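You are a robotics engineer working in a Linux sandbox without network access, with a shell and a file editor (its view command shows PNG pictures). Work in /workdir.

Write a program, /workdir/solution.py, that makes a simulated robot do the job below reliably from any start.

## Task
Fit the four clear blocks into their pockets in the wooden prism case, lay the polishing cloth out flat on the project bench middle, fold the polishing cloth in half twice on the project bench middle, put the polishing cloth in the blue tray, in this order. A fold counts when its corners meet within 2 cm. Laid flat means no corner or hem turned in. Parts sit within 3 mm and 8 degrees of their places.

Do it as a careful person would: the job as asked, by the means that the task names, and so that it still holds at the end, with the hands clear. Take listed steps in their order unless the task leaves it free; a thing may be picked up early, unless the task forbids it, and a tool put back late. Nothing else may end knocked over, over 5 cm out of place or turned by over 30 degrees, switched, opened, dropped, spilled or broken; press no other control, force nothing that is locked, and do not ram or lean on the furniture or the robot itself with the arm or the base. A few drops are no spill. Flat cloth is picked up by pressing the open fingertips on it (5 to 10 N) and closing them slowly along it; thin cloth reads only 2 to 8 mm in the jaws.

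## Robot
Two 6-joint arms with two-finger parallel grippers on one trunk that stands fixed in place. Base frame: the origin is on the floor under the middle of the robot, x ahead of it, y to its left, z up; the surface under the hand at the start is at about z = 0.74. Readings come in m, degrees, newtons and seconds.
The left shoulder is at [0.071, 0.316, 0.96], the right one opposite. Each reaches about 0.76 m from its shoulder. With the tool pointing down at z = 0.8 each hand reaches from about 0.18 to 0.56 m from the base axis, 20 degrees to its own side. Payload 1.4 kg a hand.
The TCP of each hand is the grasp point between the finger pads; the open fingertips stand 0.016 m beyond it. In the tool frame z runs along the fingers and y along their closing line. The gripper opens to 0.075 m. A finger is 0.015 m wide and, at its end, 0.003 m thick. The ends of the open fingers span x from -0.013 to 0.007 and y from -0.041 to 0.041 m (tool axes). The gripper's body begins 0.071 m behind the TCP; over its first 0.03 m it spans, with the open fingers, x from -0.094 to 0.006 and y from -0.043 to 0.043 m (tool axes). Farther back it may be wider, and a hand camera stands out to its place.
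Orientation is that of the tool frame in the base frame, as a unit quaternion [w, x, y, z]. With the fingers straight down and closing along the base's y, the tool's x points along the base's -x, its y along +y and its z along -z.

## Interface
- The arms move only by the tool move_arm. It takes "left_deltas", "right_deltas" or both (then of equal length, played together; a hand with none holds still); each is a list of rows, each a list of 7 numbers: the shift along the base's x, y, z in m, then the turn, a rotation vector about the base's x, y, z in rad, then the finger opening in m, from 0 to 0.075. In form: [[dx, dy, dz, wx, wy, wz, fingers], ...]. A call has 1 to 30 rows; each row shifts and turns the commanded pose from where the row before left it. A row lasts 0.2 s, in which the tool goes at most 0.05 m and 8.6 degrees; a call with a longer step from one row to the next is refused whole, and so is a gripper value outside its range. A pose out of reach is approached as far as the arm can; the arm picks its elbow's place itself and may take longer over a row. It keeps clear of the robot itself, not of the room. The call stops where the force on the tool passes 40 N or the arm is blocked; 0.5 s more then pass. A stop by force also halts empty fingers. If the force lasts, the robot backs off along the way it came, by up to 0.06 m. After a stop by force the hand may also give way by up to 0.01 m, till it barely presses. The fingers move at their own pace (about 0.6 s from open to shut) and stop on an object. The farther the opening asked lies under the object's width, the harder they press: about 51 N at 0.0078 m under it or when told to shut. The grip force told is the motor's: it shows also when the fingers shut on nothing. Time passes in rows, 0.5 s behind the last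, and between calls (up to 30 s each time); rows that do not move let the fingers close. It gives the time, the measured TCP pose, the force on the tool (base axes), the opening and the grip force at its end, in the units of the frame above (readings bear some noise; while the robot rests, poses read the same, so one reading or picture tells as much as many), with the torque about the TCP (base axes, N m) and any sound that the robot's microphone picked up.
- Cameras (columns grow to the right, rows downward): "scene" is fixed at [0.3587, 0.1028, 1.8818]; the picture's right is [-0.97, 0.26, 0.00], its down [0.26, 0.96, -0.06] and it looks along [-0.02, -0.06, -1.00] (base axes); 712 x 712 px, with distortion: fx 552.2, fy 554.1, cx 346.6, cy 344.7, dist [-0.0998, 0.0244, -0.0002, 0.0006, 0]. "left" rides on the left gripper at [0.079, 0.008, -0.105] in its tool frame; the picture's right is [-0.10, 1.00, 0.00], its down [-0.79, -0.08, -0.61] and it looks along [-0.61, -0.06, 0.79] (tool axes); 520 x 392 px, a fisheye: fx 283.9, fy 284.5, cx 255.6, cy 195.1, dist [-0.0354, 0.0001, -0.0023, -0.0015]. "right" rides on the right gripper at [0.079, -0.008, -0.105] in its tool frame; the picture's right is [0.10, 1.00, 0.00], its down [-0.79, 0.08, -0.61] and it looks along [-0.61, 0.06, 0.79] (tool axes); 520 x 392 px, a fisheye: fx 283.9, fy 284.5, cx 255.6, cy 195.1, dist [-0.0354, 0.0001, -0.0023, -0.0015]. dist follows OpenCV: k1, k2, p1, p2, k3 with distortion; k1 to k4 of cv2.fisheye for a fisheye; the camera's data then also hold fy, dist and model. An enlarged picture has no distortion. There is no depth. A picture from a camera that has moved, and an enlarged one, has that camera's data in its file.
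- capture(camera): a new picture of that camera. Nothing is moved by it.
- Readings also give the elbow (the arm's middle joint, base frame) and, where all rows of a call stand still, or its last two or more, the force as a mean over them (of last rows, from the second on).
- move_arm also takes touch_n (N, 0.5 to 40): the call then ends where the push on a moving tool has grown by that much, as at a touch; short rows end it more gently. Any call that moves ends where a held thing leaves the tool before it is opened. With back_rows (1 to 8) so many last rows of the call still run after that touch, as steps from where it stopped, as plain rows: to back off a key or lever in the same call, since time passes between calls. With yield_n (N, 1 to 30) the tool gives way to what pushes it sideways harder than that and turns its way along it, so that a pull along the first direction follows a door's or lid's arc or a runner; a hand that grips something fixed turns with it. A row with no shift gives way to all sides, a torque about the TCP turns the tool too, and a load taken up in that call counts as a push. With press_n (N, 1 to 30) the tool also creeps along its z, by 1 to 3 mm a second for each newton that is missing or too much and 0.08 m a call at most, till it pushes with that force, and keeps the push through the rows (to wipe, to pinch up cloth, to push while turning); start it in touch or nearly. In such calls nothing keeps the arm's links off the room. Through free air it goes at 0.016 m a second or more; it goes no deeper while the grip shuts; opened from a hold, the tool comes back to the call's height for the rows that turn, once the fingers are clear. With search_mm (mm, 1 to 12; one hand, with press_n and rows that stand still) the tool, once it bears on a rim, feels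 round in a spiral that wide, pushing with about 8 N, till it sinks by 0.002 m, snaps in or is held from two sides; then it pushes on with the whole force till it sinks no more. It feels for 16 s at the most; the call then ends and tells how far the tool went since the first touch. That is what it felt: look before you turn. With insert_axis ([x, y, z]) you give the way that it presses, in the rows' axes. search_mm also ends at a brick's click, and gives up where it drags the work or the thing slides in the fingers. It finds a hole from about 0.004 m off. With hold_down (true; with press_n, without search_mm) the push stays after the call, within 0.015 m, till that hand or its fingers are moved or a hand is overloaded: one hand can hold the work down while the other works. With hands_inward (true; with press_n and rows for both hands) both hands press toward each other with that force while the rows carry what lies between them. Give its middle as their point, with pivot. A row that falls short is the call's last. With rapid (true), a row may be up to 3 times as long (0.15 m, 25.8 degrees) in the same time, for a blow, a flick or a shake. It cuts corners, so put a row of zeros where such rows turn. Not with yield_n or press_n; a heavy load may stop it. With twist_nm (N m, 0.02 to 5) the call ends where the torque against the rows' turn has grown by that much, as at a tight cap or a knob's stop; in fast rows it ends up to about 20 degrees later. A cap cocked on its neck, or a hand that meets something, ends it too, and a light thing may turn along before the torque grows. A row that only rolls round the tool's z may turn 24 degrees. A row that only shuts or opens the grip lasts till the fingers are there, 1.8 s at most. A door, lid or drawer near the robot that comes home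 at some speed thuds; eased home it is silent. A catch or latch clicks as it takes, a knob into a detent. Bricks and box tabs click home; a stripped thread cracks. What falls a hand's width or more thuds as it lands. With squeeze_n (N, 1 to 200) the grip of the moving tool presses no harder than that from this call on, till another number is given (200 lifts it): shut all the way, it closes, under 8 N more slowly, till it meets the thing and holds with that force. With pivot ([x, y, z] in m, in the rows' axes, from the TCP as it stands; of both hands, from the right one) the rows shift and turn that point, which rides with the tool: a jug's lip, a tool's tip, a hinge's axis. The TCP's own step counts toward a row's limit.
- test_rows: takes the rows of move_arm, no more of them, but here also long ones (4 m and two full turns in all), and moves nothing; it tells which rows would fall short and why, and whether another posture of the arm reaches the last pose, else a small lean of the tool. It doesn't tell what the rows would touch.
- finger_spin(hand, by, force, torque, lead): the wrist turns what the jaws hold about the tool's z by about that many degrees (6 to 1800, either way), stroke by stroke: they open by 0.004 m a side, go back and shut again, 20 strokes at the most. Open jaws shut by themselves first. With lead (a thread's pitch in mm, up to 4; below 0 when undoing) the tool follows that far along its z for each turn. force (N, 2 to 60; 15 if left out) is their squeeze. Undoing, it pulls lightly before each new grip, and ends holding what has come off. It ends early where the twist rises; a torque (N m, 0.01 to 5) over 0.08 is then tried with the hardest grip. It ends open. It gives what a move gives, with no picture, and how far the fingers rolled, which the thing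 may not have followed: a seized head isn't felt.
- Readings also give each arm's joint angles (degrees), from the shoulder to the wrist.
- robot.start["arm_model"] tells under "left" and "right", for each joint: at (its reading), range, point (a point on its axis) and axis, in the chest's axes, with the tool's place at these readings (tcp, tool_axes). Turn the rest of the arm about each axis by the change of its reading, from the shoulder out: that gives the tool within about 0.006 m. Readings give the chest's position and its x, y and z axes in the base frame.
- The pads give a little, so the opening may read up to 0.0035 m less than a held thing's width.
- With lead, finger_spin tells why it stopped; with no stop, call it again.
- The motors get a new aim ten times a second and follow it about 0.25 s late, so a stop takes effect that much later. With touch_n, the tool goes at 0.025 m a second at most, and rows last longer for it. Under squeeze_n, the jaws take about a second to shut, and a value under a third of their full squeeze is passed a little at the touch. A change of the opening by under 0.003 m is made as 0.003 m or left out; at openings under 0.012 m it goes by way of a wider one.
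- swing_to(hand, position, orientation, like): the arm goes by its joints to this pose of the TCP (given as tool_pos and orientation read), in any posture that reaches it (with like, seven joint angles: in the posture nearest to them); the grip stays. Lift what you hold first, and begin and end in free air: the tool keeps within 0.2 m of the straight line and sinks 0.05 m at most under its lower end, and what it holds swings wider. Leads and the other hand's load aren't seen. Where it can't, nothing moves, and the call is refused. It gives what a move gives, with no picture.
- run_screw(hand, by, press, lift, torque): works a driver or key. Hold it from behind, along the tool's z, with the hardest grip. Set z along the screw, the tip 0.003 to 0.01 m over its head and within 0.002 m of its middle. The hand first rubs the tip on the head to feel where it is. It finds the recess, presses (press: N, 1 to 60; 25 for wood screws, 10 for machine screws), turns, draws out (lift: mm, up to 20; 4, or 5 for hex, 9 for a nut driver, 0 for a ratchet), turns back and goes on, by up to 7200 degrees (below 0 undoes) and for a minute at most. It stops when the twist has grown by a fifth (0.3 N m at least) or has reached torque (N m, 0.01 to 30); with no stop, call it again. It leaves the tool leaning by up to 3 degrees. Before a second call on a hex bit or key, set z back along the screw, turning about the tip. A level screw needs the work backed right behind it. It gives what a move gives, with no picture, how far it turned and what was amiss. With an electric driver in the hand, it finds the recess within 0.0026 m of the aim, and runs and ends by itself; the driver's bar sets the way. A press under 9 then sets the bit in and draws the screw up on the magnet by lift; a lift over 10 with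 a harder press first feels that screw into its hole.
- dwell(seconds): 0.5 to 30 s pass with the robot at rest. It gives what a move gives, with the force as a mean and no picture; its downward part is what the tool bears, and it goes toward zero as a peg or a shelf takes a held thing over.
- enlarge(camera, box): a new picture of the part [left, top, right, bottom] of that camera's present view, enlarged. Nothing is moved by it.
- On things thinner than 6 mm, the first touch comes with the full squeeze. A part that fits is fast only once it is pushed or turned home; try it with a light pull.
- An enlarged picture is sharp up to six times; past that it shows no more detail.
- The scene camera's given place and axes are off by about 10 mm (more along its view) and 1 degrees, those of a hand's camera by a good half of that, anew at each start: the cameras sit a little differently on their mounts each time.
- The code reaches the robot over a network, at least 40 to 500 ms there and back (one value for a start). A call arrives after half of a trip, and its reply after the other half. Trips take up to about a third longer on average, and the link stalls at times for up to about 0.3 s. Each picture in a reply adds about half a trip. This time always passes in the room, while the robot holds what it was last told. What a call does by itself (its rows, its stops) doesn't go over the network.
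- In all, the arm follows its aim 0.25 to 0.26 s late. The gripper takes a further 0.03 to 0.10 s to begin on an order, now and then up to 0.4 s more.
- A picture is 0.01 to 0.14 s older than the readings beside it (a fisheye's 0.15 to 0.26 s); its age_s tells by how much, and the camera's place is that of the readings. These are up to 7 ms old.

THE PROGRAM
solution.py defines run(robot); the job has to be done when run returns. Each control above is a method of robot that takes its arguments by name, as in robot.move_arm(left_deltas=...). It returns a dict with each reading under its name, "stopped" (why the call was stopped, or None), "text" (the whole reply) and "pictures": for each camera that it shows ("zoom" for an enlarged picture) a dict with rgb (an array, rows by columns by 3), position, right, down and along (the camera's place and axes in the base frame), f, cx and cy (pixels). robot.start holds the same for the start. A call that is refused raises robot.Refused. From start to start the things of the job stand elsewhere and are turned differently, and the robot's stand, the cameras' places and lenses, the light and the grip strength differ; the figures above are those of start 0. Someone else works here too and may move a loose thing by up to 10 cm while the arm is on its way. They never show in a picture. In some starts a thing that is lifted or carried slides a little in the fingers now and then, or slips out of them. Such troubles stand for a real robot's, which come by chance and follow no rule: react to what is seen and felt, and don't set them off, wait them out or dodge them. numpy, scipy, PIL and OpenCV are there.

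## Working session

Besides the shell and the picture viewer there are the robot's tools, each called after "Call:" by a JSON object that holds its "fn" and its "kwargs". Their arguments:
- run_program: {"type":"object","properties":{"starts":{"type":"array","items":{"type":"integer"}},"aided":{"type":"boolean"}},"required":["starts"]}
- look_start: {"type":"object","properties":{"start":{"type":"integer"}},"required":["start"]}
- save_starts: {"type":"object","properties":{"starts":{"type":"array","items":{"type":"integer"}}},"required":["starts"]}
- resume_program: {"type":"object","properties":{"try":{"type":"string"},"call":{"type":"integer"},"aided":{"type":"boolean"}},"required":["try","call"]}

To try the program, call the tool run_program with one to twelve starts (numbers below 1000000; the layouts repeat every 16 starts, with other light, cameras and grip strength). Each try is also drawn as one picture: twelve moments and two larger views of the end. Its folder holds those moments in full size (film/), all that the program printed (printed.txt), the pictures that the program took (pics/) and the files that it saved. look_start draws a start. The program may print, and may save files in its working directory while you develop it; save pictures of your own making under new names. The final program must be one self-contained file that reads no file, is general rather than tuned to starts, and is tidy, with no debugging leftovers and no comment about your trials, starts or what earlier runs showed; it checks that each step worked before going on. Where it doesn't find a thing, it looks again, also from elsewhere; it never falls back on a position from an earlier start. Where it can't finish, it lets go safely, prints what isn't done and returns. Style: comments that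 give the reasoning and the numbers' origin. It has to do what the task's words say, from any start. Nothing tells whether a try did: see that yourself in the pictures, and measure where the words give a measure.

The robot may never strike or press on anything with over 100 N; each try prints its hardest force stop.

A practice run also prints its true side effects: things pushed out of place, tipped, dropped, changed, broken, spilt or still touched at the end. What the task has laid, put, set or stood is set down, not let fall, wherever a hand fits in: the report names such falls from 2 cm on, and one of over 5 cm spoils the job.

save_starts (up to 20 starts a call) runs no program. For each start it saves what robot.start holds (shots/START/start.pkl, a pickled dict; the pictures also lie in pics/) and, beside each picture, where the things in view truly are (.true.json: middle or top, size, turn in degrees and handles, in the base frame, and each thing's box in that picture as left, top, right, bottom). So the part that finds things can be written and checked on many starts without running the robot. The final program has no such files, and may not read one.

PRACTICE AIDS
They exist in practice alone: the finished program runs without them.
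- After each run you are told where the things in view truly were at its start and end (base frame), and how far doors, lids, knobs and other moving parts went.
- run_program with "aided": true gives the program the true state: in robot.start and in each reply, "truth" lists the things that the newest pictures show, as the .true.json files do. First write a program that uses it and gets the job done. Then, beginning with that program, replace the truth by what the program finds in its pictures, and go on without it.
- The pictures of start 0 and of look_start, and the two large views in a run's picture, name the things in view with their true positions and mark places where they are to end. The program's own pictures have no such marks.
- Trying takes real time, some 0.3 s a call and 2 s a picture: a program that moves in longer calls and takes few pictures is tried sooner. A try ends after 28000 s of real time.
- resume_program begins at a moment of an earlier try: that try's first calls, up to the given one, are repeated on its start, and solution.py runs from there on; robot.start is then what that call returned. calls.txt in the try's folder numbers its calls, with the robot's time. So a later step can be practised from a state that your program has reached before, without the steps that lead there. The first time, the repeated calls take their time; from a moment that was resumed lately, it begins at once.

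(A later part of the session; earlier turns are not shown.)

```bash
cd /workdir && sed -n 120,203p runs/070_start42/log.txt | grep -v "miss \|felt " | cut -c1-200; for s in 32 46 37; do echo "=== $s"; awk '/blocks done/{p=1} p' runs/070_start$s/log.txt | grep -v "miss \|felt \| tips\|shut\|  up \|hem \[" | cut -c1-160; done
```

```text
292 == r4 share 0.96 quad [340. 345. 337. 348.] flaw 6 
  gaps [[0.29, 0.24], [0.28, -0.11], [0.63, -0.12], [0.64, 0.23]] [ 4.  3.  7. 17.] 17
 askew 7.2 [0.34 0.34 0.  ]
  hem [0.28 0.07] [0. 1.] 0.033
  hem [0.63 0.06] [6. 8.] 0.023
   296 right shut [-2.6  2.5  0.5  0.7  0.7  0.2] F [-0.46  0.18  9.79] 0.0018 58.7 [ 0. 28.]
   296 left shut [ 0.3 -4.8 -0.  -1.   0.5 -0.4] F [-0.63  0.29 10.15] 0.0018 58.6 [-2. 20.]
   up [0.0018, 0.0018]
 laid 1 0.266 [0.0018, 0.0018] [1.0, 1.0]
308 == r5 share 0.99 quad [351. 351. 344. 344.] flaw 5 
  gaps [[0.64, 0.25], [0.29, 0.25], [0.29, -0.1], [0.64, -0.1]] [5. 6. 5. 1.] 6
 centre [0.029  0.0304 0.    ] [0.     0.0054 0.    ]
 askew 1.4 [ 0.35  0.34 -0.  ]
 fold 0.0 0.043 Lay(middle=array([0.42  , 0.0747, 0.74  ]), heading=1.5707963267948966, way=1, roll=0.5235987755982988, run=0.24) [(89, 10), (89, 0)]
   312 right shut [-1.3 -0.3 -0.6  0.1 -0.1 -0.1] F [ 0.6   0.26 12.72] 0.0018 59.0 [89. 10.]
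   312 left shut [-0.5  4.4 -0.9  0.3  0.5  0. ] F [ 0.16  0.76 13.17] 0.0038 5.8 [89.  0.]
   up [0.0018, 0.0018]
    313 up [0.0018, 0.0018]
    314 hang [0.0018, 0.0018]
320 == fold1 share 0.51 quad [176. 354. 173. 351.] flaw 4 
 shove ['right', 'left'] -85 0 [30. 30.] [np.float64(0.0), np.float64(0.0), np.float64(0.5)]
326 == turned share 0.49 quad [175. 338. 172. 355.] flaw 5 
 fold 2.0 0.054 Lay(middle=array([0.41  , 0.0547, 0.74  ]), heading=1.7453292519943295, way=1, roll=0.5585053606381855, run=0.22) [(101, 30), (281, 35)]
  STOP pinch stopped in row 12 (left hand): the held thing left the tool; the commanded pose is now the measured one
   331 right shut [-4.8 -1.7 -0.5 -1.1  0.2  0.1] F [-0.72 -0.95 19.37] 0.0084 57.3 [101.  30.]
   331 left shut [-3.6  1.2 -0.8  1.   0.5  0.1] F [-0.53  1.5  20.25] 0.0035 12.8 [-79.  35.]
   up [0.0073, 0.0035]
    332 up [0.0073, 0.0035]
336 == turned share 0.49 quad [175. 343. 174. 346.] flaw 4 
 shove ['right', 'left'] -13 18 [-30. -60.] [np.float64(0.4), np.float64(0.2), np.float64(0.3)]
342 == turned share 0.49 quad [169. 353. 172. 350.] flaw 5 
 fold 2.0 0.05 Lay(middle=array([0.41  , 0.0547, 0.74  ]), heading=1.7453292519943295, way=1, roll=0.5585053606381855, run=0.22) [(95, 30), (275, 35)]
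   346 right shut [ 0.  -6.  -0.3 -2.3 -0.1 -0.6] F [-0.47 -0.81 19.1 ] 0.0056 10.4 [95. 30.]
   346 left shut [-1.5  5.  -0.6  2.   0.8  0.8] F [-0.6   1.36 21.11] 0.0021 58.1 [-85.  35.]
   up [0.0021, 0.0021]
    347 up [0.0021, 0.0021]
    348 hang [0.0021, 0.0018]
355 == fold2 share 0.27 quad [176. 192. 191. 179.] flaw 32 
357 == r0 share 0.27 quad [176. 192. 191. 179.] flaw 32 
 tips [([0.348, -0.048], 0.7, np.float64(2.04), False), ([0.487, -0.043], 0.01, np.float64(0.05), False), ([0.507, -0.016], 0.0, np.float64(0.01), False), ([0.528, 0.012], 0.0, np.float64(0.0), False)
 pair 4.42 [array([ 0.368, -0.022]), array([0.4822, 0.1204])] -38
  STOP pinch stopped in row 12 (right hand): the held thing left the tool; the commanded pose is now the measured one
   362 right shut [ 2.7  3.9  0.5  0.5 -1.2 -0.1] F [ 0.38 -0.71 10.22] 0.0038 58.5 [-38.  10.]
   362 left shut [-8.4  0.8 -0.   0.9  2.   0.1] F [ 0.16 -0.38 13.36] 0.0018 22.5 [-38.  10.]
   up [0.0038, 0.0018]
  STOP stopped in row 6 (left hand): the held thing left the tool; the commanded pose is now the measured one ['stopped in row 6 (left hand): the held thing left the tool; the commanded pose is now th
  STOP out of reach ['left hand out of reach, approached as far as the arm can: row 12 (row 12: the arm would meet the other arm; short by 0.003 m and 4.0 degrees)', 'right hand out of reach, approach
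  STOP stopped in row 1 (left hand): the arm was blocked (arm near the other arm); the commanded pose is now the measured one ['left hand out of reach, approached as far as the arm can: row 1 (row 1: 
 laid -1 0.141 [0.0035, 0.0] [0.7020456776296508, 0.8345591991866085]
373 == r1 share 0.17 quad [131. 113. 153. 199.] flaw 19 
 tips [([0.327, -0.058], 0.04, np.float64(0.1), True), ([0.404, -0.085], 0.03, np.float64(0.27), False), ([0.396, -0.081], 0.0, np.float64(0.19), False), ([0.475, -0.055], 0.0, np.float64(0.65), False
Traceback (most recent call last):
  File "solution.py", line 2647, in run
    lie = cloth.lay_out_and_fold()
  File "solution.py", line 2573, in lay_out_and_fold
    lie = self.fold_twice(self.centre(self.lay_out()))
                                      ~~~~~~~~~~~~^^
  File "solution.py", line 2427, in lay_out
    self.hang(lie, *self.choose_tips(lie))
                    ~~~~~~~~~~~~~~~~^^^^^
  File "solution.py", line 2328, in choose_tips
    raise Trouble("no two corners of the cloth can be reached")
<run_path>.Trouble: no two corners of the cloth can be reached

find tray [ 0.4251 -0.3158  0.7413] -2.462155035209954 0.9947643979057592
   tray grip 0.0024 [-0.18 -0.27  0.79]
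find tray [ 0.4262 -0.195   0.7401] -2.453463674652025 0.8677248677248677
end 385 2527.70396733284
=== 32
blocks done 235 755.0345737934113
lane [0.461 0.064] middle 0.11400000000000077 shift [-0.     -0.0914 -0.    ] ['tray', 'case', 'board', 'round', 'triangle', 'oblong', 'half-round', 'shirt', 't
find tray [ 0.4578 -0.2379  0.7511] -6.237447919730495 0.7346153846153847
   tray grip 0.0026 [ 0.16 -0.26  1.01]
find tray [ 0.4593 -0.3218  0.7509] 83.40890417036482 0.9153846153846154
252 == r0 share 0.16 quad [121. 298.  73. 203.] flaw 19 
 pair 2.45 [array([ 0.477, -0.063]), array([0.4449, 0.152 ])] 12
  STOP pinch stopped in row 12 (left hand): the held thing left the tool; the commanded pose is now the measured one
 laid -1 0.338 [0.0018, 0.0023] [0.026984983932742814, 0.6124450527610912]
  STOP undo stopped in row 4 (left hand): the force on the tool passed its limit at 40 N (the readings are from after the stop); the commanded pose is now the m
277 == r1 share 0.38 quad [143. 205. 257. 454.] flaw 68 
 pair 4.77 [array([ 0.306, -0.099]), array([0.4358, 0.1128])] -31
 laid 1 0.262 [0.0018, 0.0018] [0.026984983932742814, 0.911348708944735]
294 == r2 share 0.93 quad [343. 315. 342. 350.] flaw 12 
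  gaps [[0.66, 0.24], [0.32, 0.21], [0.34, -0.13], [0.69, -0.11]] [17.  9. 11. 44.] 44
  STOP pinch stopped in row 13 (left hand): the held thing left the tool; the commanded pose is now the measured one
 laid -1 0.274 [0.0018, 0.0018] [1.0, 1.0]
310 == r3 share 0.96 quad [322. 344. 352. 352.] flaw 15 
  gaps [[0.28, 0.24], [0.27, -0.11], [0.62, -0.13], [0.63, 0.22]] [ 3. 20. 25.  8.] 25
 askew 4.9 [-0.31  0.35 -0.  ]
 iron right 0.2 [ 0.62 -0.13] 25
316 == r4 share 0.96 quad [347. 322. 348. 354.] flaw 11 
  gaps [[0.65, 0.21], [0.3, 0.2], [0.31, -0.15], [0.66, -0.14]] [ 7.  5. 17. 19.] 19
 askew 0.1 [ 0.32  0.35 -0.  ]
 laid 1 0.274 [0.0018, 0.0018] [1.0, 1.0]
331 == r5 share 0.95 quad [344. 316. 348. 358.] flaw 7 
  gaps [[0.66, 0.23], [0.31, 0.22], [0.32, -0.13], [0.67, -0.12]] [ 3.  2. 11. 32.] 32
 laid -1 0.272 [0.0018, 0.0018] [1.0, 1.0]
346 == r6 share 0.96 quad [320. 350. 354. 351.] flaw 13 
  gaps [[0.29, 0.24], [0.27, -0.11], [0.61, -0.13], [0.64, 0.21]] [ 2. 18. 26.  2.] 26
 askew 9.5 [-0.3   0.37 -0.  ]
 shove ['right', 'left'] 0 19 [  30. -120.] [np.float64(0.0), np.float64(0.0), np.float64(0.1)]
352 == r7 share 0.96 quad [326. 349. 351. 340.] flaw 8 
  gaps [[0.3, 0.24], [0.27, -0.11], [0.61, -0.14], [0.65, 0.21]] [ 0. 15. 18.  3.] 18
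 iron right 0.2 [ 0.61 -0.14] 18
358 == r8 share 0.95 quad [317. 349. 353. 342.] flaw 7 
  gaps [[0.32, 0.2], [0.31, -0.15], [0.66, -0.16], [0.67, 0.19]] [ 1. 18. 17.  1.] 18
 iron right 0.0 [ 0.31 -0.15] 18
364 == r9 share 0.95 quad [314. 350. 354. 342.] flaw 7 
  gaps [[0.32, 0.19], [0.31, -0.16], [0.66, -0.16], [0.67, 0.19]] [ 1. 26. 17.  1.] 26
 laid 1 0.277 [0.0018, 0.0018] [1.0, 1.0]
379 == r10 share 0.94 quad [343. 312. 350. 348.] flaw 5 
  gaps [[0.66, 0.23], [0.31, 0.22], [0.32, -0.13], [0.67, -0.12]] [ 5.  0. 12. 29.] 29
 askew 7.6 [-0.33  0.34 -0.  ]
 iron right 64.0 [ 0.67 -0.12] 29
 laid 1 0.272 [0.0018, 0.0018] [1.0, 1.0]
394 == r11 share 0.87 quad [352. 300. 353. 299.] flaw 8 
  gaps [[0.71, 0.23], [0.36, 0.23], [0.37, -0.12], [0.72, -0.12]] [43.  2.  4. 46.] 52
 laid -1 0.273 [0.0018, 0.0018] [1.0, 1.0]
409 == r12 share 1.00 quad [352. 345. 351. 346.] flaw 5 
  gaps [[0.64, 0.24], [0.29, 0.24], [0.29, -0.11], [0.64, -0.11]] [4. 4. 0. 8.] 8
 centre [0.0346 0.0471 0.    ] [0.     0.0221 0.    ]
 shove ['left'] 0 0 [-89.] [np.float64(0.0), np.float64(0.0), np.float64(0.0)]
415 == centred share 1.00 quad [345. 354. 347. 354.] flaw 5 
 askew 6.4 [-0.35  0.34 -0.  ]
 shove ['right', 'left'] 0 17 [  30. -120.] [np.float64(0.2), np.float64(0.2), np.float64(0.2)]
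423 == evened share 1.02 quad [353. 353. 351. 353.] flaw 3 
 fold 0.0 0.043 Lay(middle=array([0.42  , 0.0779, 0.74  ]), heading=1.5707963267948966, way=1, roll=0.5235987755982988, run=0.24) [(90, 10), (270, 0)]
  STOP pinch stopped in row 13 (left hand): the held thing left the tool; the commanded pose is now the measured one
    429 up [0.0021, 0.0018]
    430 hang [0.0021, 0.0021]
436 == fold1 share 0.52 quad [358. 175. 358. 177.] flaw 8 
 shove ['right', 'left'] -86 0 [30. 30.] [np.float64(0.0), np.float64(0.0), np.float64(0.5)]
442 == turned share 0.51 quad [176. 356. 177. 353.] flaw 10 
 fold 1.5 0.054 Lay(middle=array([0.41  , 0.0579, 0.74  ]), heading=1.7453292519943295, way=1, roll=0.5585053606381855, run=0.22) [(95, 30), (275, 35)]
  STOP pinch stopped in row 12 (right hand): the held thing left the tool; the commanded pose is now the measured one
    448 up [0.0026, 0.0021]
    449 hang [0.0026, 0.0021]
456 == fold2 share 0.27 quad [177. 188. 187. 184.] flaw 19 
458 == r0 share 0.27 quad [177. 188. 187. 184.] flaw 19 
 pair 3.94 [array([ 0.3648, -0.0133]), array([0.4755, 0.1368])] -37
 laid -1 0.185 [0.0023, 0.0021] [0.905908442659887, 0.4090226491248915]
473 == r1 share 0.29 quad [306. 203. 187. 165.] flaw 44 
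 pair 4.0 [array([ 0.4313, -0.0109]), array([0.314, 0.166])] 35
 laid -1 0.291 [0.0018, 0.0034] [0.6428934094172296, 0.4090226491248915]
493 == r2 share 0.25 quad [121. 253. 126. 377.] flaw 47 
 pair 3.96 [array([ 0.2634, -0.1009]), array([0.3516, 0.1012])] -32
 laid -1 0.381 [0.0018, 0.0018] [0.9255086738882504, 0.3077058167468796]
517 == r3 share 0.34 quad [377. 112. 216. 213.] flaw 35 
 pair 3.64 [array([0.4477, 0.0801]), array([0.305, 0.224])] 45
 laid 1 0.256 [0.0021, 0.0021] [0.8441015621900864, 0.09698976739328367]
538 == r4 share 0.76 quad [260. 352. 297. 318.] flaw 31 
  gaps [[0.66, 0.24], [0.31, 0.24], [0.31, -0.11], [0.66, -0.11]] [38. 96.  1. 13.] 96
 laid 1 0.294 [0.0018, 0.0018] [1.0, 0.0]
558 == r5 share 0.82 quad [353. 334. 331. 255.] flaw 15 
  gaps [[0.34, 0.28], [0.29, -0.06], [0.64, -0.11], [0.69, 0.23]] [89.  2.  2. 24.] 89
 laid 1 0.273 [0.0018, 0.0018] [1.0, 0.0]
574 == r6 share 1.00 quad [348. 356. 350. 339.] flaw 5 
  gaps [[0.3, 0.26], [0.29, -0.09], [0.64, -0.09], [0.65, 0.26]] [7. 5. 1. 1.] 7
 centre [0.0325 0.0301 0.    ] [0.     0.0051 0.    ]
 askew 0.6 [0.35 0.34 0.  ]
 fold 0.0 0.043 Lay(middle=array([0.42  , 0.0838, 0.74  ]), heading=1.5707963267948966, way=1, roll=0.5235987755982988, run=0.24) [(88, 10), (268, 0)]
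    579 up [0.0018, 0.0018]
    580 hang [0.0018, 0.0018]
586 == fold1 share 0.52 quad [357. 176. 355. 176.] flaw 3 
 shove ['right', 'left'] -86 0 [30. 30.] [np.float64(0.0), np.float64(0.0), np.float64(0.4)]
592 == turned share 0.50 quad [174. 350. 175. 349.] flaw 6 
 fold 0.8 0.054 Lay(middle=array([0.41  , 0.0638, 0.74  ]), heading=1.7453292519943295, way=1, roll=0.5585053606381855, run=0.22) [(99, 30), (279, 35)]
  STOP pinch stopped in row 13 (right hand): the held thing left the tool; the commanded pose is now the measured one
    598 up [0.0031, 0.0023]
    599 hang [0.0031, 0.0023]
606 == fold2 share 0.28 quad [169. 180. 209. 181.] flaw 12 
find tray [ 0.4593 -0.3218  0.7509] 83.40973993223074 0.9153846153846154
  beyond 378
 shove ['left'] 80 0 [-120.] [np.float64(0.0), np.float64(0.0), np.float64(0.0)]
614 == shoved share 0.28 quad [169. 182. 207. 181.] flaw 12 
find tray [ 0.4594 -0.3218  0.7508] 83.40844080100503 0.9192307692307692
  beyond 322
627 == tray share 0.27 quad [169. 187. 187. 177.] flaw 6 
find tray [ 0.4594 -0.3218  0.7508] 83.41254322629733 0.9192307692307692
  beyond -22
find tray [ 0.4593 -0.3218  0.7509] 83.40837461797875 0.9192307692307692
   tray grip 0.0029 [ 0.28 -0.05  0.69]
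find tray [ 0.4612 -0.2351  0.7517] -7.703864416124176 0.823076923076923
end 641 5076.29981470108
=== 46
blocks done 173 560.3717308044434
find case [0.4416 0.5288 0.7432] -87.32004288360882 1.0
find board [0.2599 0.5199 0.7276] 84.9351969223545 0.6309523809523809
lane [0.435 0.137] middle 0.20700000000000085 shift [-0.     -0.0692 -0.    ] ['tray', 'case', 'board', 'round', 'oblong', 'triangle', 'half-round', 'shirt', 't
find tray [ 0.317  -0.178   0.7422] -0.16993079083046567 0.9153846153846154
   tray grip 0.0027 [-0.1   0.13  0.62]
find tray [ 0.3175 -0.2431  0.7416] -0.4217502063877721 0.9192307692307692
193 == r0 share 0.16 quad [118. 297.  71. 204.] flaw 19 
 pair 2.33 [array([0.362, 0.034]), array([0.3292, 0.2462])] 13
 laid -1 0.316 [0.002, 0.002] [0.060700490165088744, 0.5657169561787568]
214 == r1 share 0.47 quad [419. 347. 288.  43.] flaw 32 
 pair 5.06 [array([0.463 , 0.1793]), array([0.3  , 0.334])] 46
 laid 1 0.235 [0.0016, 0.0016] [0.8300350547188194, 0.34255967929641495]
231 == r2 share 0.90 quad [346. 342. 331. 317.] flaw 22 
  gaps [[0.28, 0.33], [0.27, -0.02], [0.62, -0.03], [0.63, 0.32]] [57.  8.  6. 26.] 57
 laid 1 0.255 [0.0016, 0.0016] [1.0, 0.0]
245 == r3 share 0.95 quad [342. 342. 336. 342.] flaw 14 
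  gaps [[0.29, 0.33], [0.27, -0.02], [0.62, -0.04], [0.64, 0.31]] [22.  9. 11. 15.] 22
 askew 4.1 [-0.3   0.36 -0.  ]
 iron left 0.0 [0.29 0.33] 22
251 == r4 share 0.94 quad [345. 344. 331. 340.] flaw 14 
  gaps [[0.3, 0.34], [0.26, -0.01], [0.61, -0.04], [0.64, 0.31]] [29. 12.  1. 15.] 29
 askew 2.0 [-0.29  0.37 -0.  ]
 laid -1 0.267 [0.002, 0.002] [1.0, 0.0]
265 == r5 share 0.97 quad [336. 346. 348. 346.] flaw 13 
  gaps [[0.26, 0.32], [0.25, -0.03], [0.6, -0.05], [0.61, 0.3]] [ 1.  8. 13. 14.] 18
 askew 9.9 [0.34 0.33 0.  ]
 shove ['right', 'left'] 0 19 [ 90. -90.] [np.float64(0.0), np.float64(0.0), np.float64(0.0)]
271 == r6 share 0.97 quad [344. 341. 347. 342.] flaw 8 
  gaps [[0.26, 0.32], [0.24, -0.03], [0.59, -0.05], [0.61, 0.3]] [9. 4. 7. 6.] 12
 centre [-0.0372  0.0705  0.    ] [-0.0122  0.0455  0.    ]
 shove ['left'] 0 0 [-93.] [np.float64(0.0), np.float64(0.0), np.float64(0.0)]
277 == centred share 0.99 quad [344. 346. 344. 354.] flaw 12 
 askew 1.5 [0.36 0.33 0.  ]
 fold 1.7 0.043 Lay(middle=array([0.42  , 0.1691, 0.74  ]), heading=1.5707963267948966, way=1, roll=0.5235987755982988, run=0.24) [(86, 25), (86, 0)]
    282 up [0.002, 0.002]
    283 hang [0.002, 0.002]
290 == fold1 share 0.51 quad [356. 176. 357. 174.] flaw 11 
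 shove ['right', 'left'] -86 0 [120.   0.] [np.float64(0.0), np.float64(0.0), np.float64(0.4)]
298 == turned share 0.50 quad [175. 351. 169. 358.] flaw 7 
< truncated lines 227-233 >
...0.002]
328 == turned share 0.49 quad [174. 351. 173. 335.] flaw 9 
 shove ['right', 'left'] -2 21 [ 60. -60.] [np.float64(0.2), np.float64(0.4), np.float64(0.6)]
336 == turned share 0.50 quad [174. 353. 171. 356.] flaw 7 
 fold 6.2 0.058 Lay(middle=array([0.41  , 0.0991, 0.74  ]), heading=1.7453292519943295, way=1, roll=0.5585053606381855, run=0.22) [(95, 30), (275, 35)]
  STOP pinch stopped in row 12 (right hand): the held thing left the tool; the commanded pose is now the measured one
    343 up [0.0031, 0.0043]
348 == turned share 0.49 quad [173. 349. 173. 342.] flaw 7 
 shove ['right', 'left'] 1 18 [120. -90.] [np.float64(1.1), np.float64(0.5), np.float64(0.4)]
354 == turned share 0.50 quad [172. 355. 170. 352.] flaw 7 
 fold 4.7 0.047 Lay(middle=array([0.41  , 0.0991, 0.74  ]), heading=1.7453292519943295, way=1, roll=0.5585053606381855, run=0.22) [(92, 30), (272, 35)]
  STOP pinch stopped in row 12 (left hand): the held thing left the tool; the commanded pose is now the measured one
    361 up [0.0023, 0.0023]
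    362 hang [0.0023, 0.0023]
369 == fold2 share 0.28 quad [177. 185. 202. 177.] flaw 26 
371 == r0 share 0.28 quad [177. 185. 202. 177.] flaw 26 
 pair 4.91 [array([0.3649, 0.0284]), array([0.4757, 0.1774])] -37
 laid -1 0.175 [0.002, 0.002] [0.9130487291159582, 0.8729398707641906]
386 == r1 share 0.25 quad [183. 196. 297. 100.] flaw 45 
 pair 3.49 [array([0.3495, 0.0074]), array([0.269, 0.216])] 22
  STOP pinch stopped in row 12 (right hand): the held thing left the tool; the commanded pose is now the measured one
 laid -1 0.281 [0.002, 0.002] [0.41739860672114254, 0.4505843475376164]
406 == r2 share 0.29 quad [ 80. 312. 183. 326.] flaw 29 
 pair 3.14 [array([ 0.27 , -0.016]), array([0.2733, 0.2734])] -1
 laid -1 0.287 [0.0023, 0.002] [0.14982423134814654, 0.4505843475376164]
421 == r3 share 0.55 quad [364. 259. 340. 132.] flaw 7 
 pair 7.78 [array([0.4663, 0.047 ]), array([0.3752, 0.3171])] 19
 laid 1 0.265 [0.002, 0.0016] [0.931126339792574, 0.9708213789118388]
435 == r4 share 0.96 quad [338. 342. 351. 344.] flaw 13 
  gaps [[0.61, 0.31], [0.26, 0.3], [0.27, -0.05], [0.62, -0.04]] [ 7. 13. 19.  1.] 19
 askew 9.0 [ 0.32  0.34 -0.  ]
 shove ['right', 'left'] 0 19 [-30. -90.] [np.float64(0.0), np.float64(0.0), np.float64(0.0)]
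441 == r5 share 0.98 quad [338. 347. 351. 347.] flaw 9 
  gaps [[0.62, 0.31], [0.27, 0.3], [0.28, -0.05], [0.63, -0.04]] [ 2. 12.  3.  2.] 15
 iron left 0.0 [0.27 0.3 ] 12
447 == r6 share 0.97 quad [340. 348. 350. 342.] flaw 8 
  gaps [[0.62, 0.31], [0.27, 0.3], [0.28, -0.05], [0.63, -0.04]] [ 2. 15.  3.  2.] 15
 laid 1 0.266 [0.002, 0.0016] [1.0, 1.0]
461 == r7 share 0.96 quad [346. 333. 346. 347.] flaw 5 
  gaps [[0.62, 0.31], [0.27, 0.3], [0.28, -0.05], [0.63, -0.04]] [ 5.  4.  7. 16.] 16
 askew 3.9 [-0.34  0.34 -0.  ]
 iron left 126.3 [ 0.63 -0.04] 16
  STOP pinch stopped in row 11 (left hand): the held thing left the tool; the commanded pose is now the measured one
 laid -1 0.268 [0.002, 0.002] [1.0, 1.0]
476 == r8 share 0.87 quad [304. 350. 306. 346.] flaw 12 
  gaps [[0.22, 0.31], [0.21, -0.04], [0.56, -0.05], [0.57, 0.3]] [41. 50.  3.  1.] 50
 laid 1 0.264 [0.002, 0.0016] [1.0, 1.0]
490 == r9 share 0.99 quad [346. 352. 346. 344.] flaw 3 
  gaps [[0.62, 0.31], [0.27, 0.31], [0.27, -0.04], [0.62, -0.04]] [2. 2. 6. 0.] 6
 centre [-0.0575  0.0718  0.    ] [-0.0325  0.0468  0.    ]
 shove ['left'] 0 0 [-90.] [np.float64(0.0), np.float64(0.0), np.float64(0.0)]
496 == centred share 0.98 quad [340. 346. 349. 351.] flaw 3 
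 askew 10.0 [0.34 0.34 0.  ]
 shove ['right', 'left'] 0 19 [ 90. -90.] [np.float64(0.0), np.float64(0.0), np.float64(0.0)]
502 == evened share 1.00 quad [349. 349. 350. 345.] flaw 4 
 fold 2.6 0.043 Lay(middle=array([0.42  , 0.1724, 0.74  ]), heading=1.5707963267948966, way=1, roll=0.5235987755982988, run=0.24) [(88, 30), (88, 0)]
  STOP pinch stopped in row 13 (right hand): the held thing left the tool; the commanded pose is now the measured one
    508 up [0.002, 0.0016]
    509 hang [0.002, 0.0016]
516 == fold1 share 0.51 quad [173. 367. 177. 346.] flaw 16 
 shove ['right', 'left'] -84 0 [150.   0.] [np.float64(0.0), np.float64(0.0), np.float64(0.5)]
523 == turned share 0.50 quad [170. 361. 173. 351.] flaw 16 
 fold 6.5 0.054 Lay(middle=array([0.41  , 0.1024, 0.74  ]), heading=1.7453292519943295, way=1, roll=0.5585053606381855, run=0.22) [(103, 30), (283, 35)]
    529 up [0.0027, 0.0023]
    530 hang [0.0027, 0.0023]
537 == fold2 share 0.26 quad [182. 193. 175. 163.] flaw 16 
find tray [ 0.3175 -0.2431  0.7416] -0.42136416428869705 0.9307692307692308
  beyond 327
 shove ['left'] 84 0 [-120.] [np.float64(0.0), np.float64(0.0), np.float64(0.0)]
545 == shoved share 0.27 quad [166. 187. 193. 177.] flaw 18 
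find tray [ 0.3175 -0.243   0.7417] -0.4197247840595965 0.9153846153846154
  beyond 303
  STOP pinch stopped in row 11 (right hand): the held thing left the tool; the commanded pose is now the measured one
558 == tray share 0.27 quad [202. 181. 168. 178.] flaw 24 
find tray [ 0.3175 -0.243   0.7417] -0.4260811478832921 0.9307692307692308
  beyond -8
find tray [ 0.3175 -0.243   0.7417] -0.4245756933480046 0.926923076923077
   tray grip 0.0027 [-0.18 -0.24  3.63]
find tray [ 0.3172 -0.1752  0.7423] -0.5413804351665013 0.9153846153846154
end 572 5045.132709741592
=== 37
blocks done 205 658.8753755092621
lane [0.452 0.076] middle 0.11100000000000076 shift [-0.     -0.1628 -0.    ] ['tray', 'case', 'board', 'round', 'oblong', 'triangle', 'half-round', 'shirt', 't
find tray [ 0.429  -0.1552  0.7417] 84.59707260639675 0.8884615384615384
   tray grip 0.0027 [ 0.34 -0.07  0.62]
find tray [ 0.43   -0.3122  0.7422] 84.75471001826344 0.8807692307692307
222 == r0 share 0.19 quad [ 78. 324.  83. 334.] flaw 30 
 pair 2.57 [array([ 0.4288, -0.1417]), array([0.4487, 0.0891])] -8
 laid -1 0.303 [0.0024, 0.0015] [0.00713046202243552, 0.7188956729183515]
241 == r1 share 0.50 quad [391. 314. 343.  77.] flaw 41 
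 pair 6.13 [array([0.5032, 0.0248]), array([0.3077, 0.211 ])] 46
  STOP pinch stopped in row 13 (left hand): the held thing left the tool; the commanded pose is now the measured one
 laid 1 0.27 [0.0021, 0.0012] [0.8944689132214021, 0.3979283143228088]
258 == r2 share 0.98 quad [346. 349. 345. 343.] flaw 5 
  gaps [[0.29, 0.26], [0.28, -0.09], [0.63, -0.1], [0.64, 0.25]] [12.  2.  3.  5.] 12
 askew 9.9 [-0.33  0.35 -0.  ]
 shove ['right', 'left'] 0 19 [  30. -120.] [np.float64(0.1), np.float64(0.2), np.float64(0.2)]
264 == r3 share 1.00 quad [353. 351. 346. 348.] flaw 6 
  gaps [[0.3, 0.26], [0.29, -0.09], [0.64, -0.11], [0.65, 0.24]] [5. 1. 0. 5.] 5
 centre [0.0216 0.0376 0.    ] [0.     0.0126 0.    ]
 askew 0.0 [-0.33  0.36 -0.  ]
 fold 0.0 0.043 Lay(middle=array([0.42  , 0.0729, 0.74  ]), heading=1.5707963267948966, way=1, roll=0.5235987755982988, run=0.24) [(87, 10), (87, 0)]
    269 up [0.0018, 0.0015]
    270 hang [0.0018, 0.0015]
276 == fold1 share 0.51 quad [177. 355. 175. 357.] flaw 3 
 shove ['right', 'left'] -85 0 [60. 30.] [np.float64(0.0), np.float64(0.0), np.float64(0.5)]
282 == turned share 0.51 quad [178. 350. 173. 354.] flaw 3 
 fold 2.4 0.054 Lay(middle=array([0.41  , 0.0529, 0.74  ]), heading=1.7453292519943295, way=1, roll=0.5585053606381855, run=0.22) [(100, 25), (280, 35)]
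  STOP pinch stopped in row 11 (right hand): the held thing left the tool; the commanded pose is now the measured one
    288 up [0.0018, 0.0021]
292 == turned share 0.47 quad [174. 310. 175. 350.] flaw 13 
 shove ['right', 'left'] -6 34 [ 60. -60.] [np.float64(0.1), np.float64(0.3), np.float64(0.3)]
298 == turned share 0.51 quad [175. 349. 173. 359.] flaw 4 
 fold 2.8 0.05 Lay(middle=array([0.41  , 0.0529, 0.74  ]), heading=1.7453292519943295, way=1, roll=0.5585053606381855, run=0.22) [(97, 25), (277, 40)]
    303 up [0.0018, 0.0021]
307 == turned share 0.47 quad [174. 325. 173. 341.] flaw 11 
 shove ['right', 'left'] 1 26 [  0. -60.] [np.float64(0.6), np.float64(0.6), np.float64(0.6)]
313 == turned share 0.51 quad [176. 354. 172. 360.] flaw 7 
 fold 2.7 0.058 Lay(middle=array([0.41  , 0.0529, 0.74  ]), heading=1.7453292519943295, way=1, roll=0.5585053606381855, run=0.22) [(95, 25), (275, 40)]
  STOP pinch stopped in row 13 (right hand): the held thing left the tool; the commanded pose is now the measured one
    319 up [0.0027, 0.0087]
323 == turned share 0.48 quad [174. 338. 169. 351.] flaw 10 
 shove ['right', 'left'] 2 20 [ 30. -60.] [np.float64(0.6), np.float64(0.5), np.float64(0.4)]
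329 == turned share 0.50 quad [174. 357. 168. 361.] flaw 9 
 fold 2.9 0.047 Lay(middle=array([0.41  , 0.0529, 0.74  ]), heading=1.7453292519943295, way=1, roll=0.5585053606381855, run=0.22) [(97, 25), (277, 40)]
    334 up [0.0027, 0.0027]
    335 hang [0.0027, 0.0027]
342 == fold2 share 0.27 quad [175. 186. 192. 179.] flaw 16 
344 == r0 share 0.27 quad [175. 186. 192. 180.] flaw 16 
 pair 3.89 [array([ 0.3649, -0.0208]), array([0.4697, 0.1286])] -36
 laid -1 0.169 [0.0018, 0.0018] [0.7882483581151297, 0.4359052468104498]
359 == r1 share 0.56 quad [170. 334. 308. 271.] flaw 33 
 pair 5.96 [array([ 0.4131, -0.0745]), array([0.5581, 0.1084])] -38
 laid 1 0.212 [0.0021, 0.0018] [0.3588055653564592, 0.9786451917989597]
373 == r2 share 0.96 quad [353. 346. 328. 352.] flaw 37 
  gaps [[0.64, 0.23], [0.29, 0.23], [0.29, -0.12], [0.64, -0.12]] [ 1.  4. 11. 53.] 53
 laid -1 0.273 [0.0018, 0.0018] [1.0, 1.0]
388 == r3 share 0.94 quad [318. 354. 338. 343.] flaw 5 
  gaps [[0.26, 0.26], [0.25, -0.09], [0.6, -0.1], [0.61, 0.25]] [14. 29.  6.  1.] 29
 askew 3.4 [0.33 0.34 0.  ]
 iron left 0.0 [ 0.25 -0.09] 29
396 == r4 share 0.94 quad [322. 355. 342. 340.] flaw 5 
  gaps [[0.26, 0.26], [0.25, -0.09], [0.6, -0.1], [0.61, 0.25]] [13. 32.  5.  1.] 32
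 laid 1 0.271 [0.0018, 0.0018] [1.0, 1.0]
411 == r5 share 1.01 quad [351. 354. 349. 347.] flaw 5 
  gaps [[0.29, 0.25], [0.28, -0.1], [0.63, -0.1], [0.64, 0.25]] [3. 6. 1. 1.] 6
 centre [0.0335 0.034  0.    ] [0.    0.009 0.   ]
 askew 2.8 [0.35 0.34 0.  ]
 fold 0.0 0.043 Lay(middle=array([0.42  , 0.0771, 0.74  ]), heading=1.5707963267948966, way=1, roll=0.5235987755982988, run=0.24) [(88, 10), (88, 0)]
    416 up [0.0018, 0.0015]
    417 hang [0.0018, 0.0015]
423 == fold1 share 0.51 quad [175. 356. 176. 356.] flaw 4 
 shove ['right', 'left'] -85 0 [60. 30.] [np.float64(0.0), np.float64(0.0), np.float64(0.5)]
429 == turned share 0.51 quad [171. 356. 178. 351.] flaw 5 
 fold 2.8 0.054 Lay(middle=array([0.41  , 0.0571, 0.74  ]), heading=1.7453292519943295, way=1, roll=0.5585053606381855, run=0.22) [(98, 25), (278, 40)]
    434 up [0.0027, 0.0021]
    435 hang [0.0027, 0.0021]
442 == fold2 share 0.27 quad [167. 188. 204. 173.] flaw 15 
444 == r0 share 0.27 quad [167. 188. 204. 173.] flaw 15 
 pair 4.82 [array([ 0.365 , -0.0149]), array([0.4611, 0.143 ])] -31
  STOP pinch stopped in row 13 (right hand): the held thing left the tool; the commanded pose is now the measured one
 laid -1 0.176 [0.0018, 0.0021] [0.9551460987897546, 0.7648432708504784]
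460 == r1 share 0.46 quad [290. 339. 103. 284.] flaw 33 
 pair 5.66 [array([ 0.313, -0.051]), array([0.5504, 0.0884])] -59
 laid 1 0.335 [0.0018, 0.0021] [0.48255911744006535, 0.8830782388051416]
479 == r2 share 0.66 quad [258. 176. 380. 371.] flaw 27 
 pair 4.08 [array([0.3512, 0.1202]), array([0.6104, 0.2441])] -65
 laid -1 0.274 [0.0018, 0.0018] [0.9473878564598555, 0.8317013094860082]
495 == r3 share 0.90 quad [338. 321. 344. 323.] flaw 29 
  gaps [[0.29, 0.26], [0.26, -0.09], [0.61, -0.12], [0.64, 0.23]] [ 3. 25. 14. 30.] 37
 askew 35.3 [0.33 0.3  0.  ]
 shove ['right', 'left'] 0 29 [-60. -30.] [np.float64(0.0), np.float64(0.0), np.float64(0.0)]
501 == r4 share 0.94 quad [344. 331. 349. 324.] flaw 24 
  gaps [[0.29, 0.25], [0.27, -0.1], [0.62, -0.11], [0.64, 0.24]] [ 5.  6. 19. 17.] 31
 iron right 0.5 [ 0.62 -0.11] 19
507 == r5 share 0.93 quad [344. 325. 349. 326.] flaw 22 
  gaps [[0.29, 0.25], [0.27, -0.1], [0.62, -0.11], [0.64, 0.24]] [ 5.  7. 25. 17.] 35
 laid -1 0.272 [0.0018, 0.0018] [1.0, 1.0]
522 == r6 share 0.85 quad [313. 314. 326. 337.] flaw 24 
  gaps [[0.26, 0.24], [0.24, -0.11], [0.59, -0.13], [0.61, 0.21]] [20. 43. 23. 23.] 43
 laid 1 0.271 [0.0018, 0.0015] [0.0, 0.0]
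538 == r7 share 0.98 quad [349. 350. 334. 349.] flaw 5 
  gaps [[0.32, 0.27], [0.29, -0.08], [0.64, -0.11], [0.67, 0.24]] [ 4.  3.  1. 13.] 13
 centre [0.0125 0.0301 0.    ] [0.     0.0051 0.    ]
 askew 12.6 [0.37 0.31 0.  ]
 shove ['right', 'left'] 0 20 [-60.   0.] [np.float64(0.1), np.float64(0.1), np.float64(0.1)]
544 == evened share 1.00 quad [346. 352. 347. 349.] flaw 7 
 fold 0.0 0.043 Lay(middle=array([0.42  , 0.0848, 0.74  ]), heading=1.5707963267948966, way=1, roll=0.5235987755982988, run=0.24) [(84, 10), (84, 0)]
    549 up [0.0018, 0.0018]
    550 hang [0.0018, 0.0018]
556 == fold1 share 0.51 quad [357. 173. 353. 173.] flaw 4 
 shove ['right', 'left'] -86 0 [120.  30.] [np.float64(0.0), np.float64(0.0), np.float64(0.3)]
562 == turned share 0.50 quad [175. 348. 170. 355.] flaw 4 
 fold 1.6 0.054 Lay(middle=array([0.41  , 0.0648, 0.74  ]), heading=1.7453292519943295, way=1, roll=0.5585053606381855, run=0.22) [(99, 30), (279, 35)]
    567 up [0.0018, 0.0063]
572 == turned share 0.48 quad [174. 323. 172. 347.] flaw 8 
 shove ['right', 'left'] -5 28 [ 60. -60.] [np.float64(0.1), np.float64(0.4), np.float64(0.3)]
578 == turned share 0.50 quad [174. 351. 171. 359.] flaw 4 
 fold 1.7 0.05 Lay(middle=array([0.41  , 0.0648, 0.74  ]), heading=1.7453292519943295, way=1, roll=0.5585053606381855, run=0.22) [(96, 30), (276, 35)]
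    583 up [0.0027, 0.0018]
587 == turned share 0.48 quad [174. 340. 169. 345.] flaw 6 
 shove ['right', 'left'] -2 19 [ 30. -60.] [np.float64(0.3), np.float64(0.3), np.float64(0.5)]
593 == turned share 0.50 quad [174. 353. 171. 358.] flaw 4 
 fold 1.5 0.058 Lay(middle=array([0.41  , 0.0648, 0.74  ]), heading=1.7453292519943295, way=1, roll=0.5585053606381855, run=0.22) [(96, 30), (276, 35)]
  STOP pinch stopped in row 12 (right hand): the held thing left the tool; the commanded pose is now the measured one
    599 up [0.0024, 0.0021]
    600 hang [0.0024, 0.0021]
607 == fold2 share 0.26 quad [174. 189. 180. 177.] flaw 14 
find tray [ 0.43   -0.3121  0.7423] 84.75179703045029 0.9653846153846154
  beyond 348
 shove ['left'] 89 0 [-120.] [np.float64(0.0), np.float64(0.0), np.float64(0.0)]
615 == shoved share 0.27 quad [174. 192. 177. 178.] flaw 11 
find tray [ 0.43   -0.3122  0.7421] 84.75179233063848 0.9615384615384616
  beyond 313
  STOP pinch stopped in row 13 (right hand): the held thing left the tool; the commanded pose is now the measured one
628 == tray share 0.26 quad [174. 184. 181. 175.] flaw 7 
find tray [ 0.4299 -0.312   0.7425] 84.75601868076708 0.9615384615384616
  beyond -32
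find tray [ 0.43   -0.3121  0.7422] 84.76325048274397 0.9615384615384616
   tray grip 0.0027 [-0.28  0.02  0.69]
find tray [ 0.4302 -0.15    0.7418] 84.66024811581735 0.9615384615384616
end 642 6038.218030691147
```

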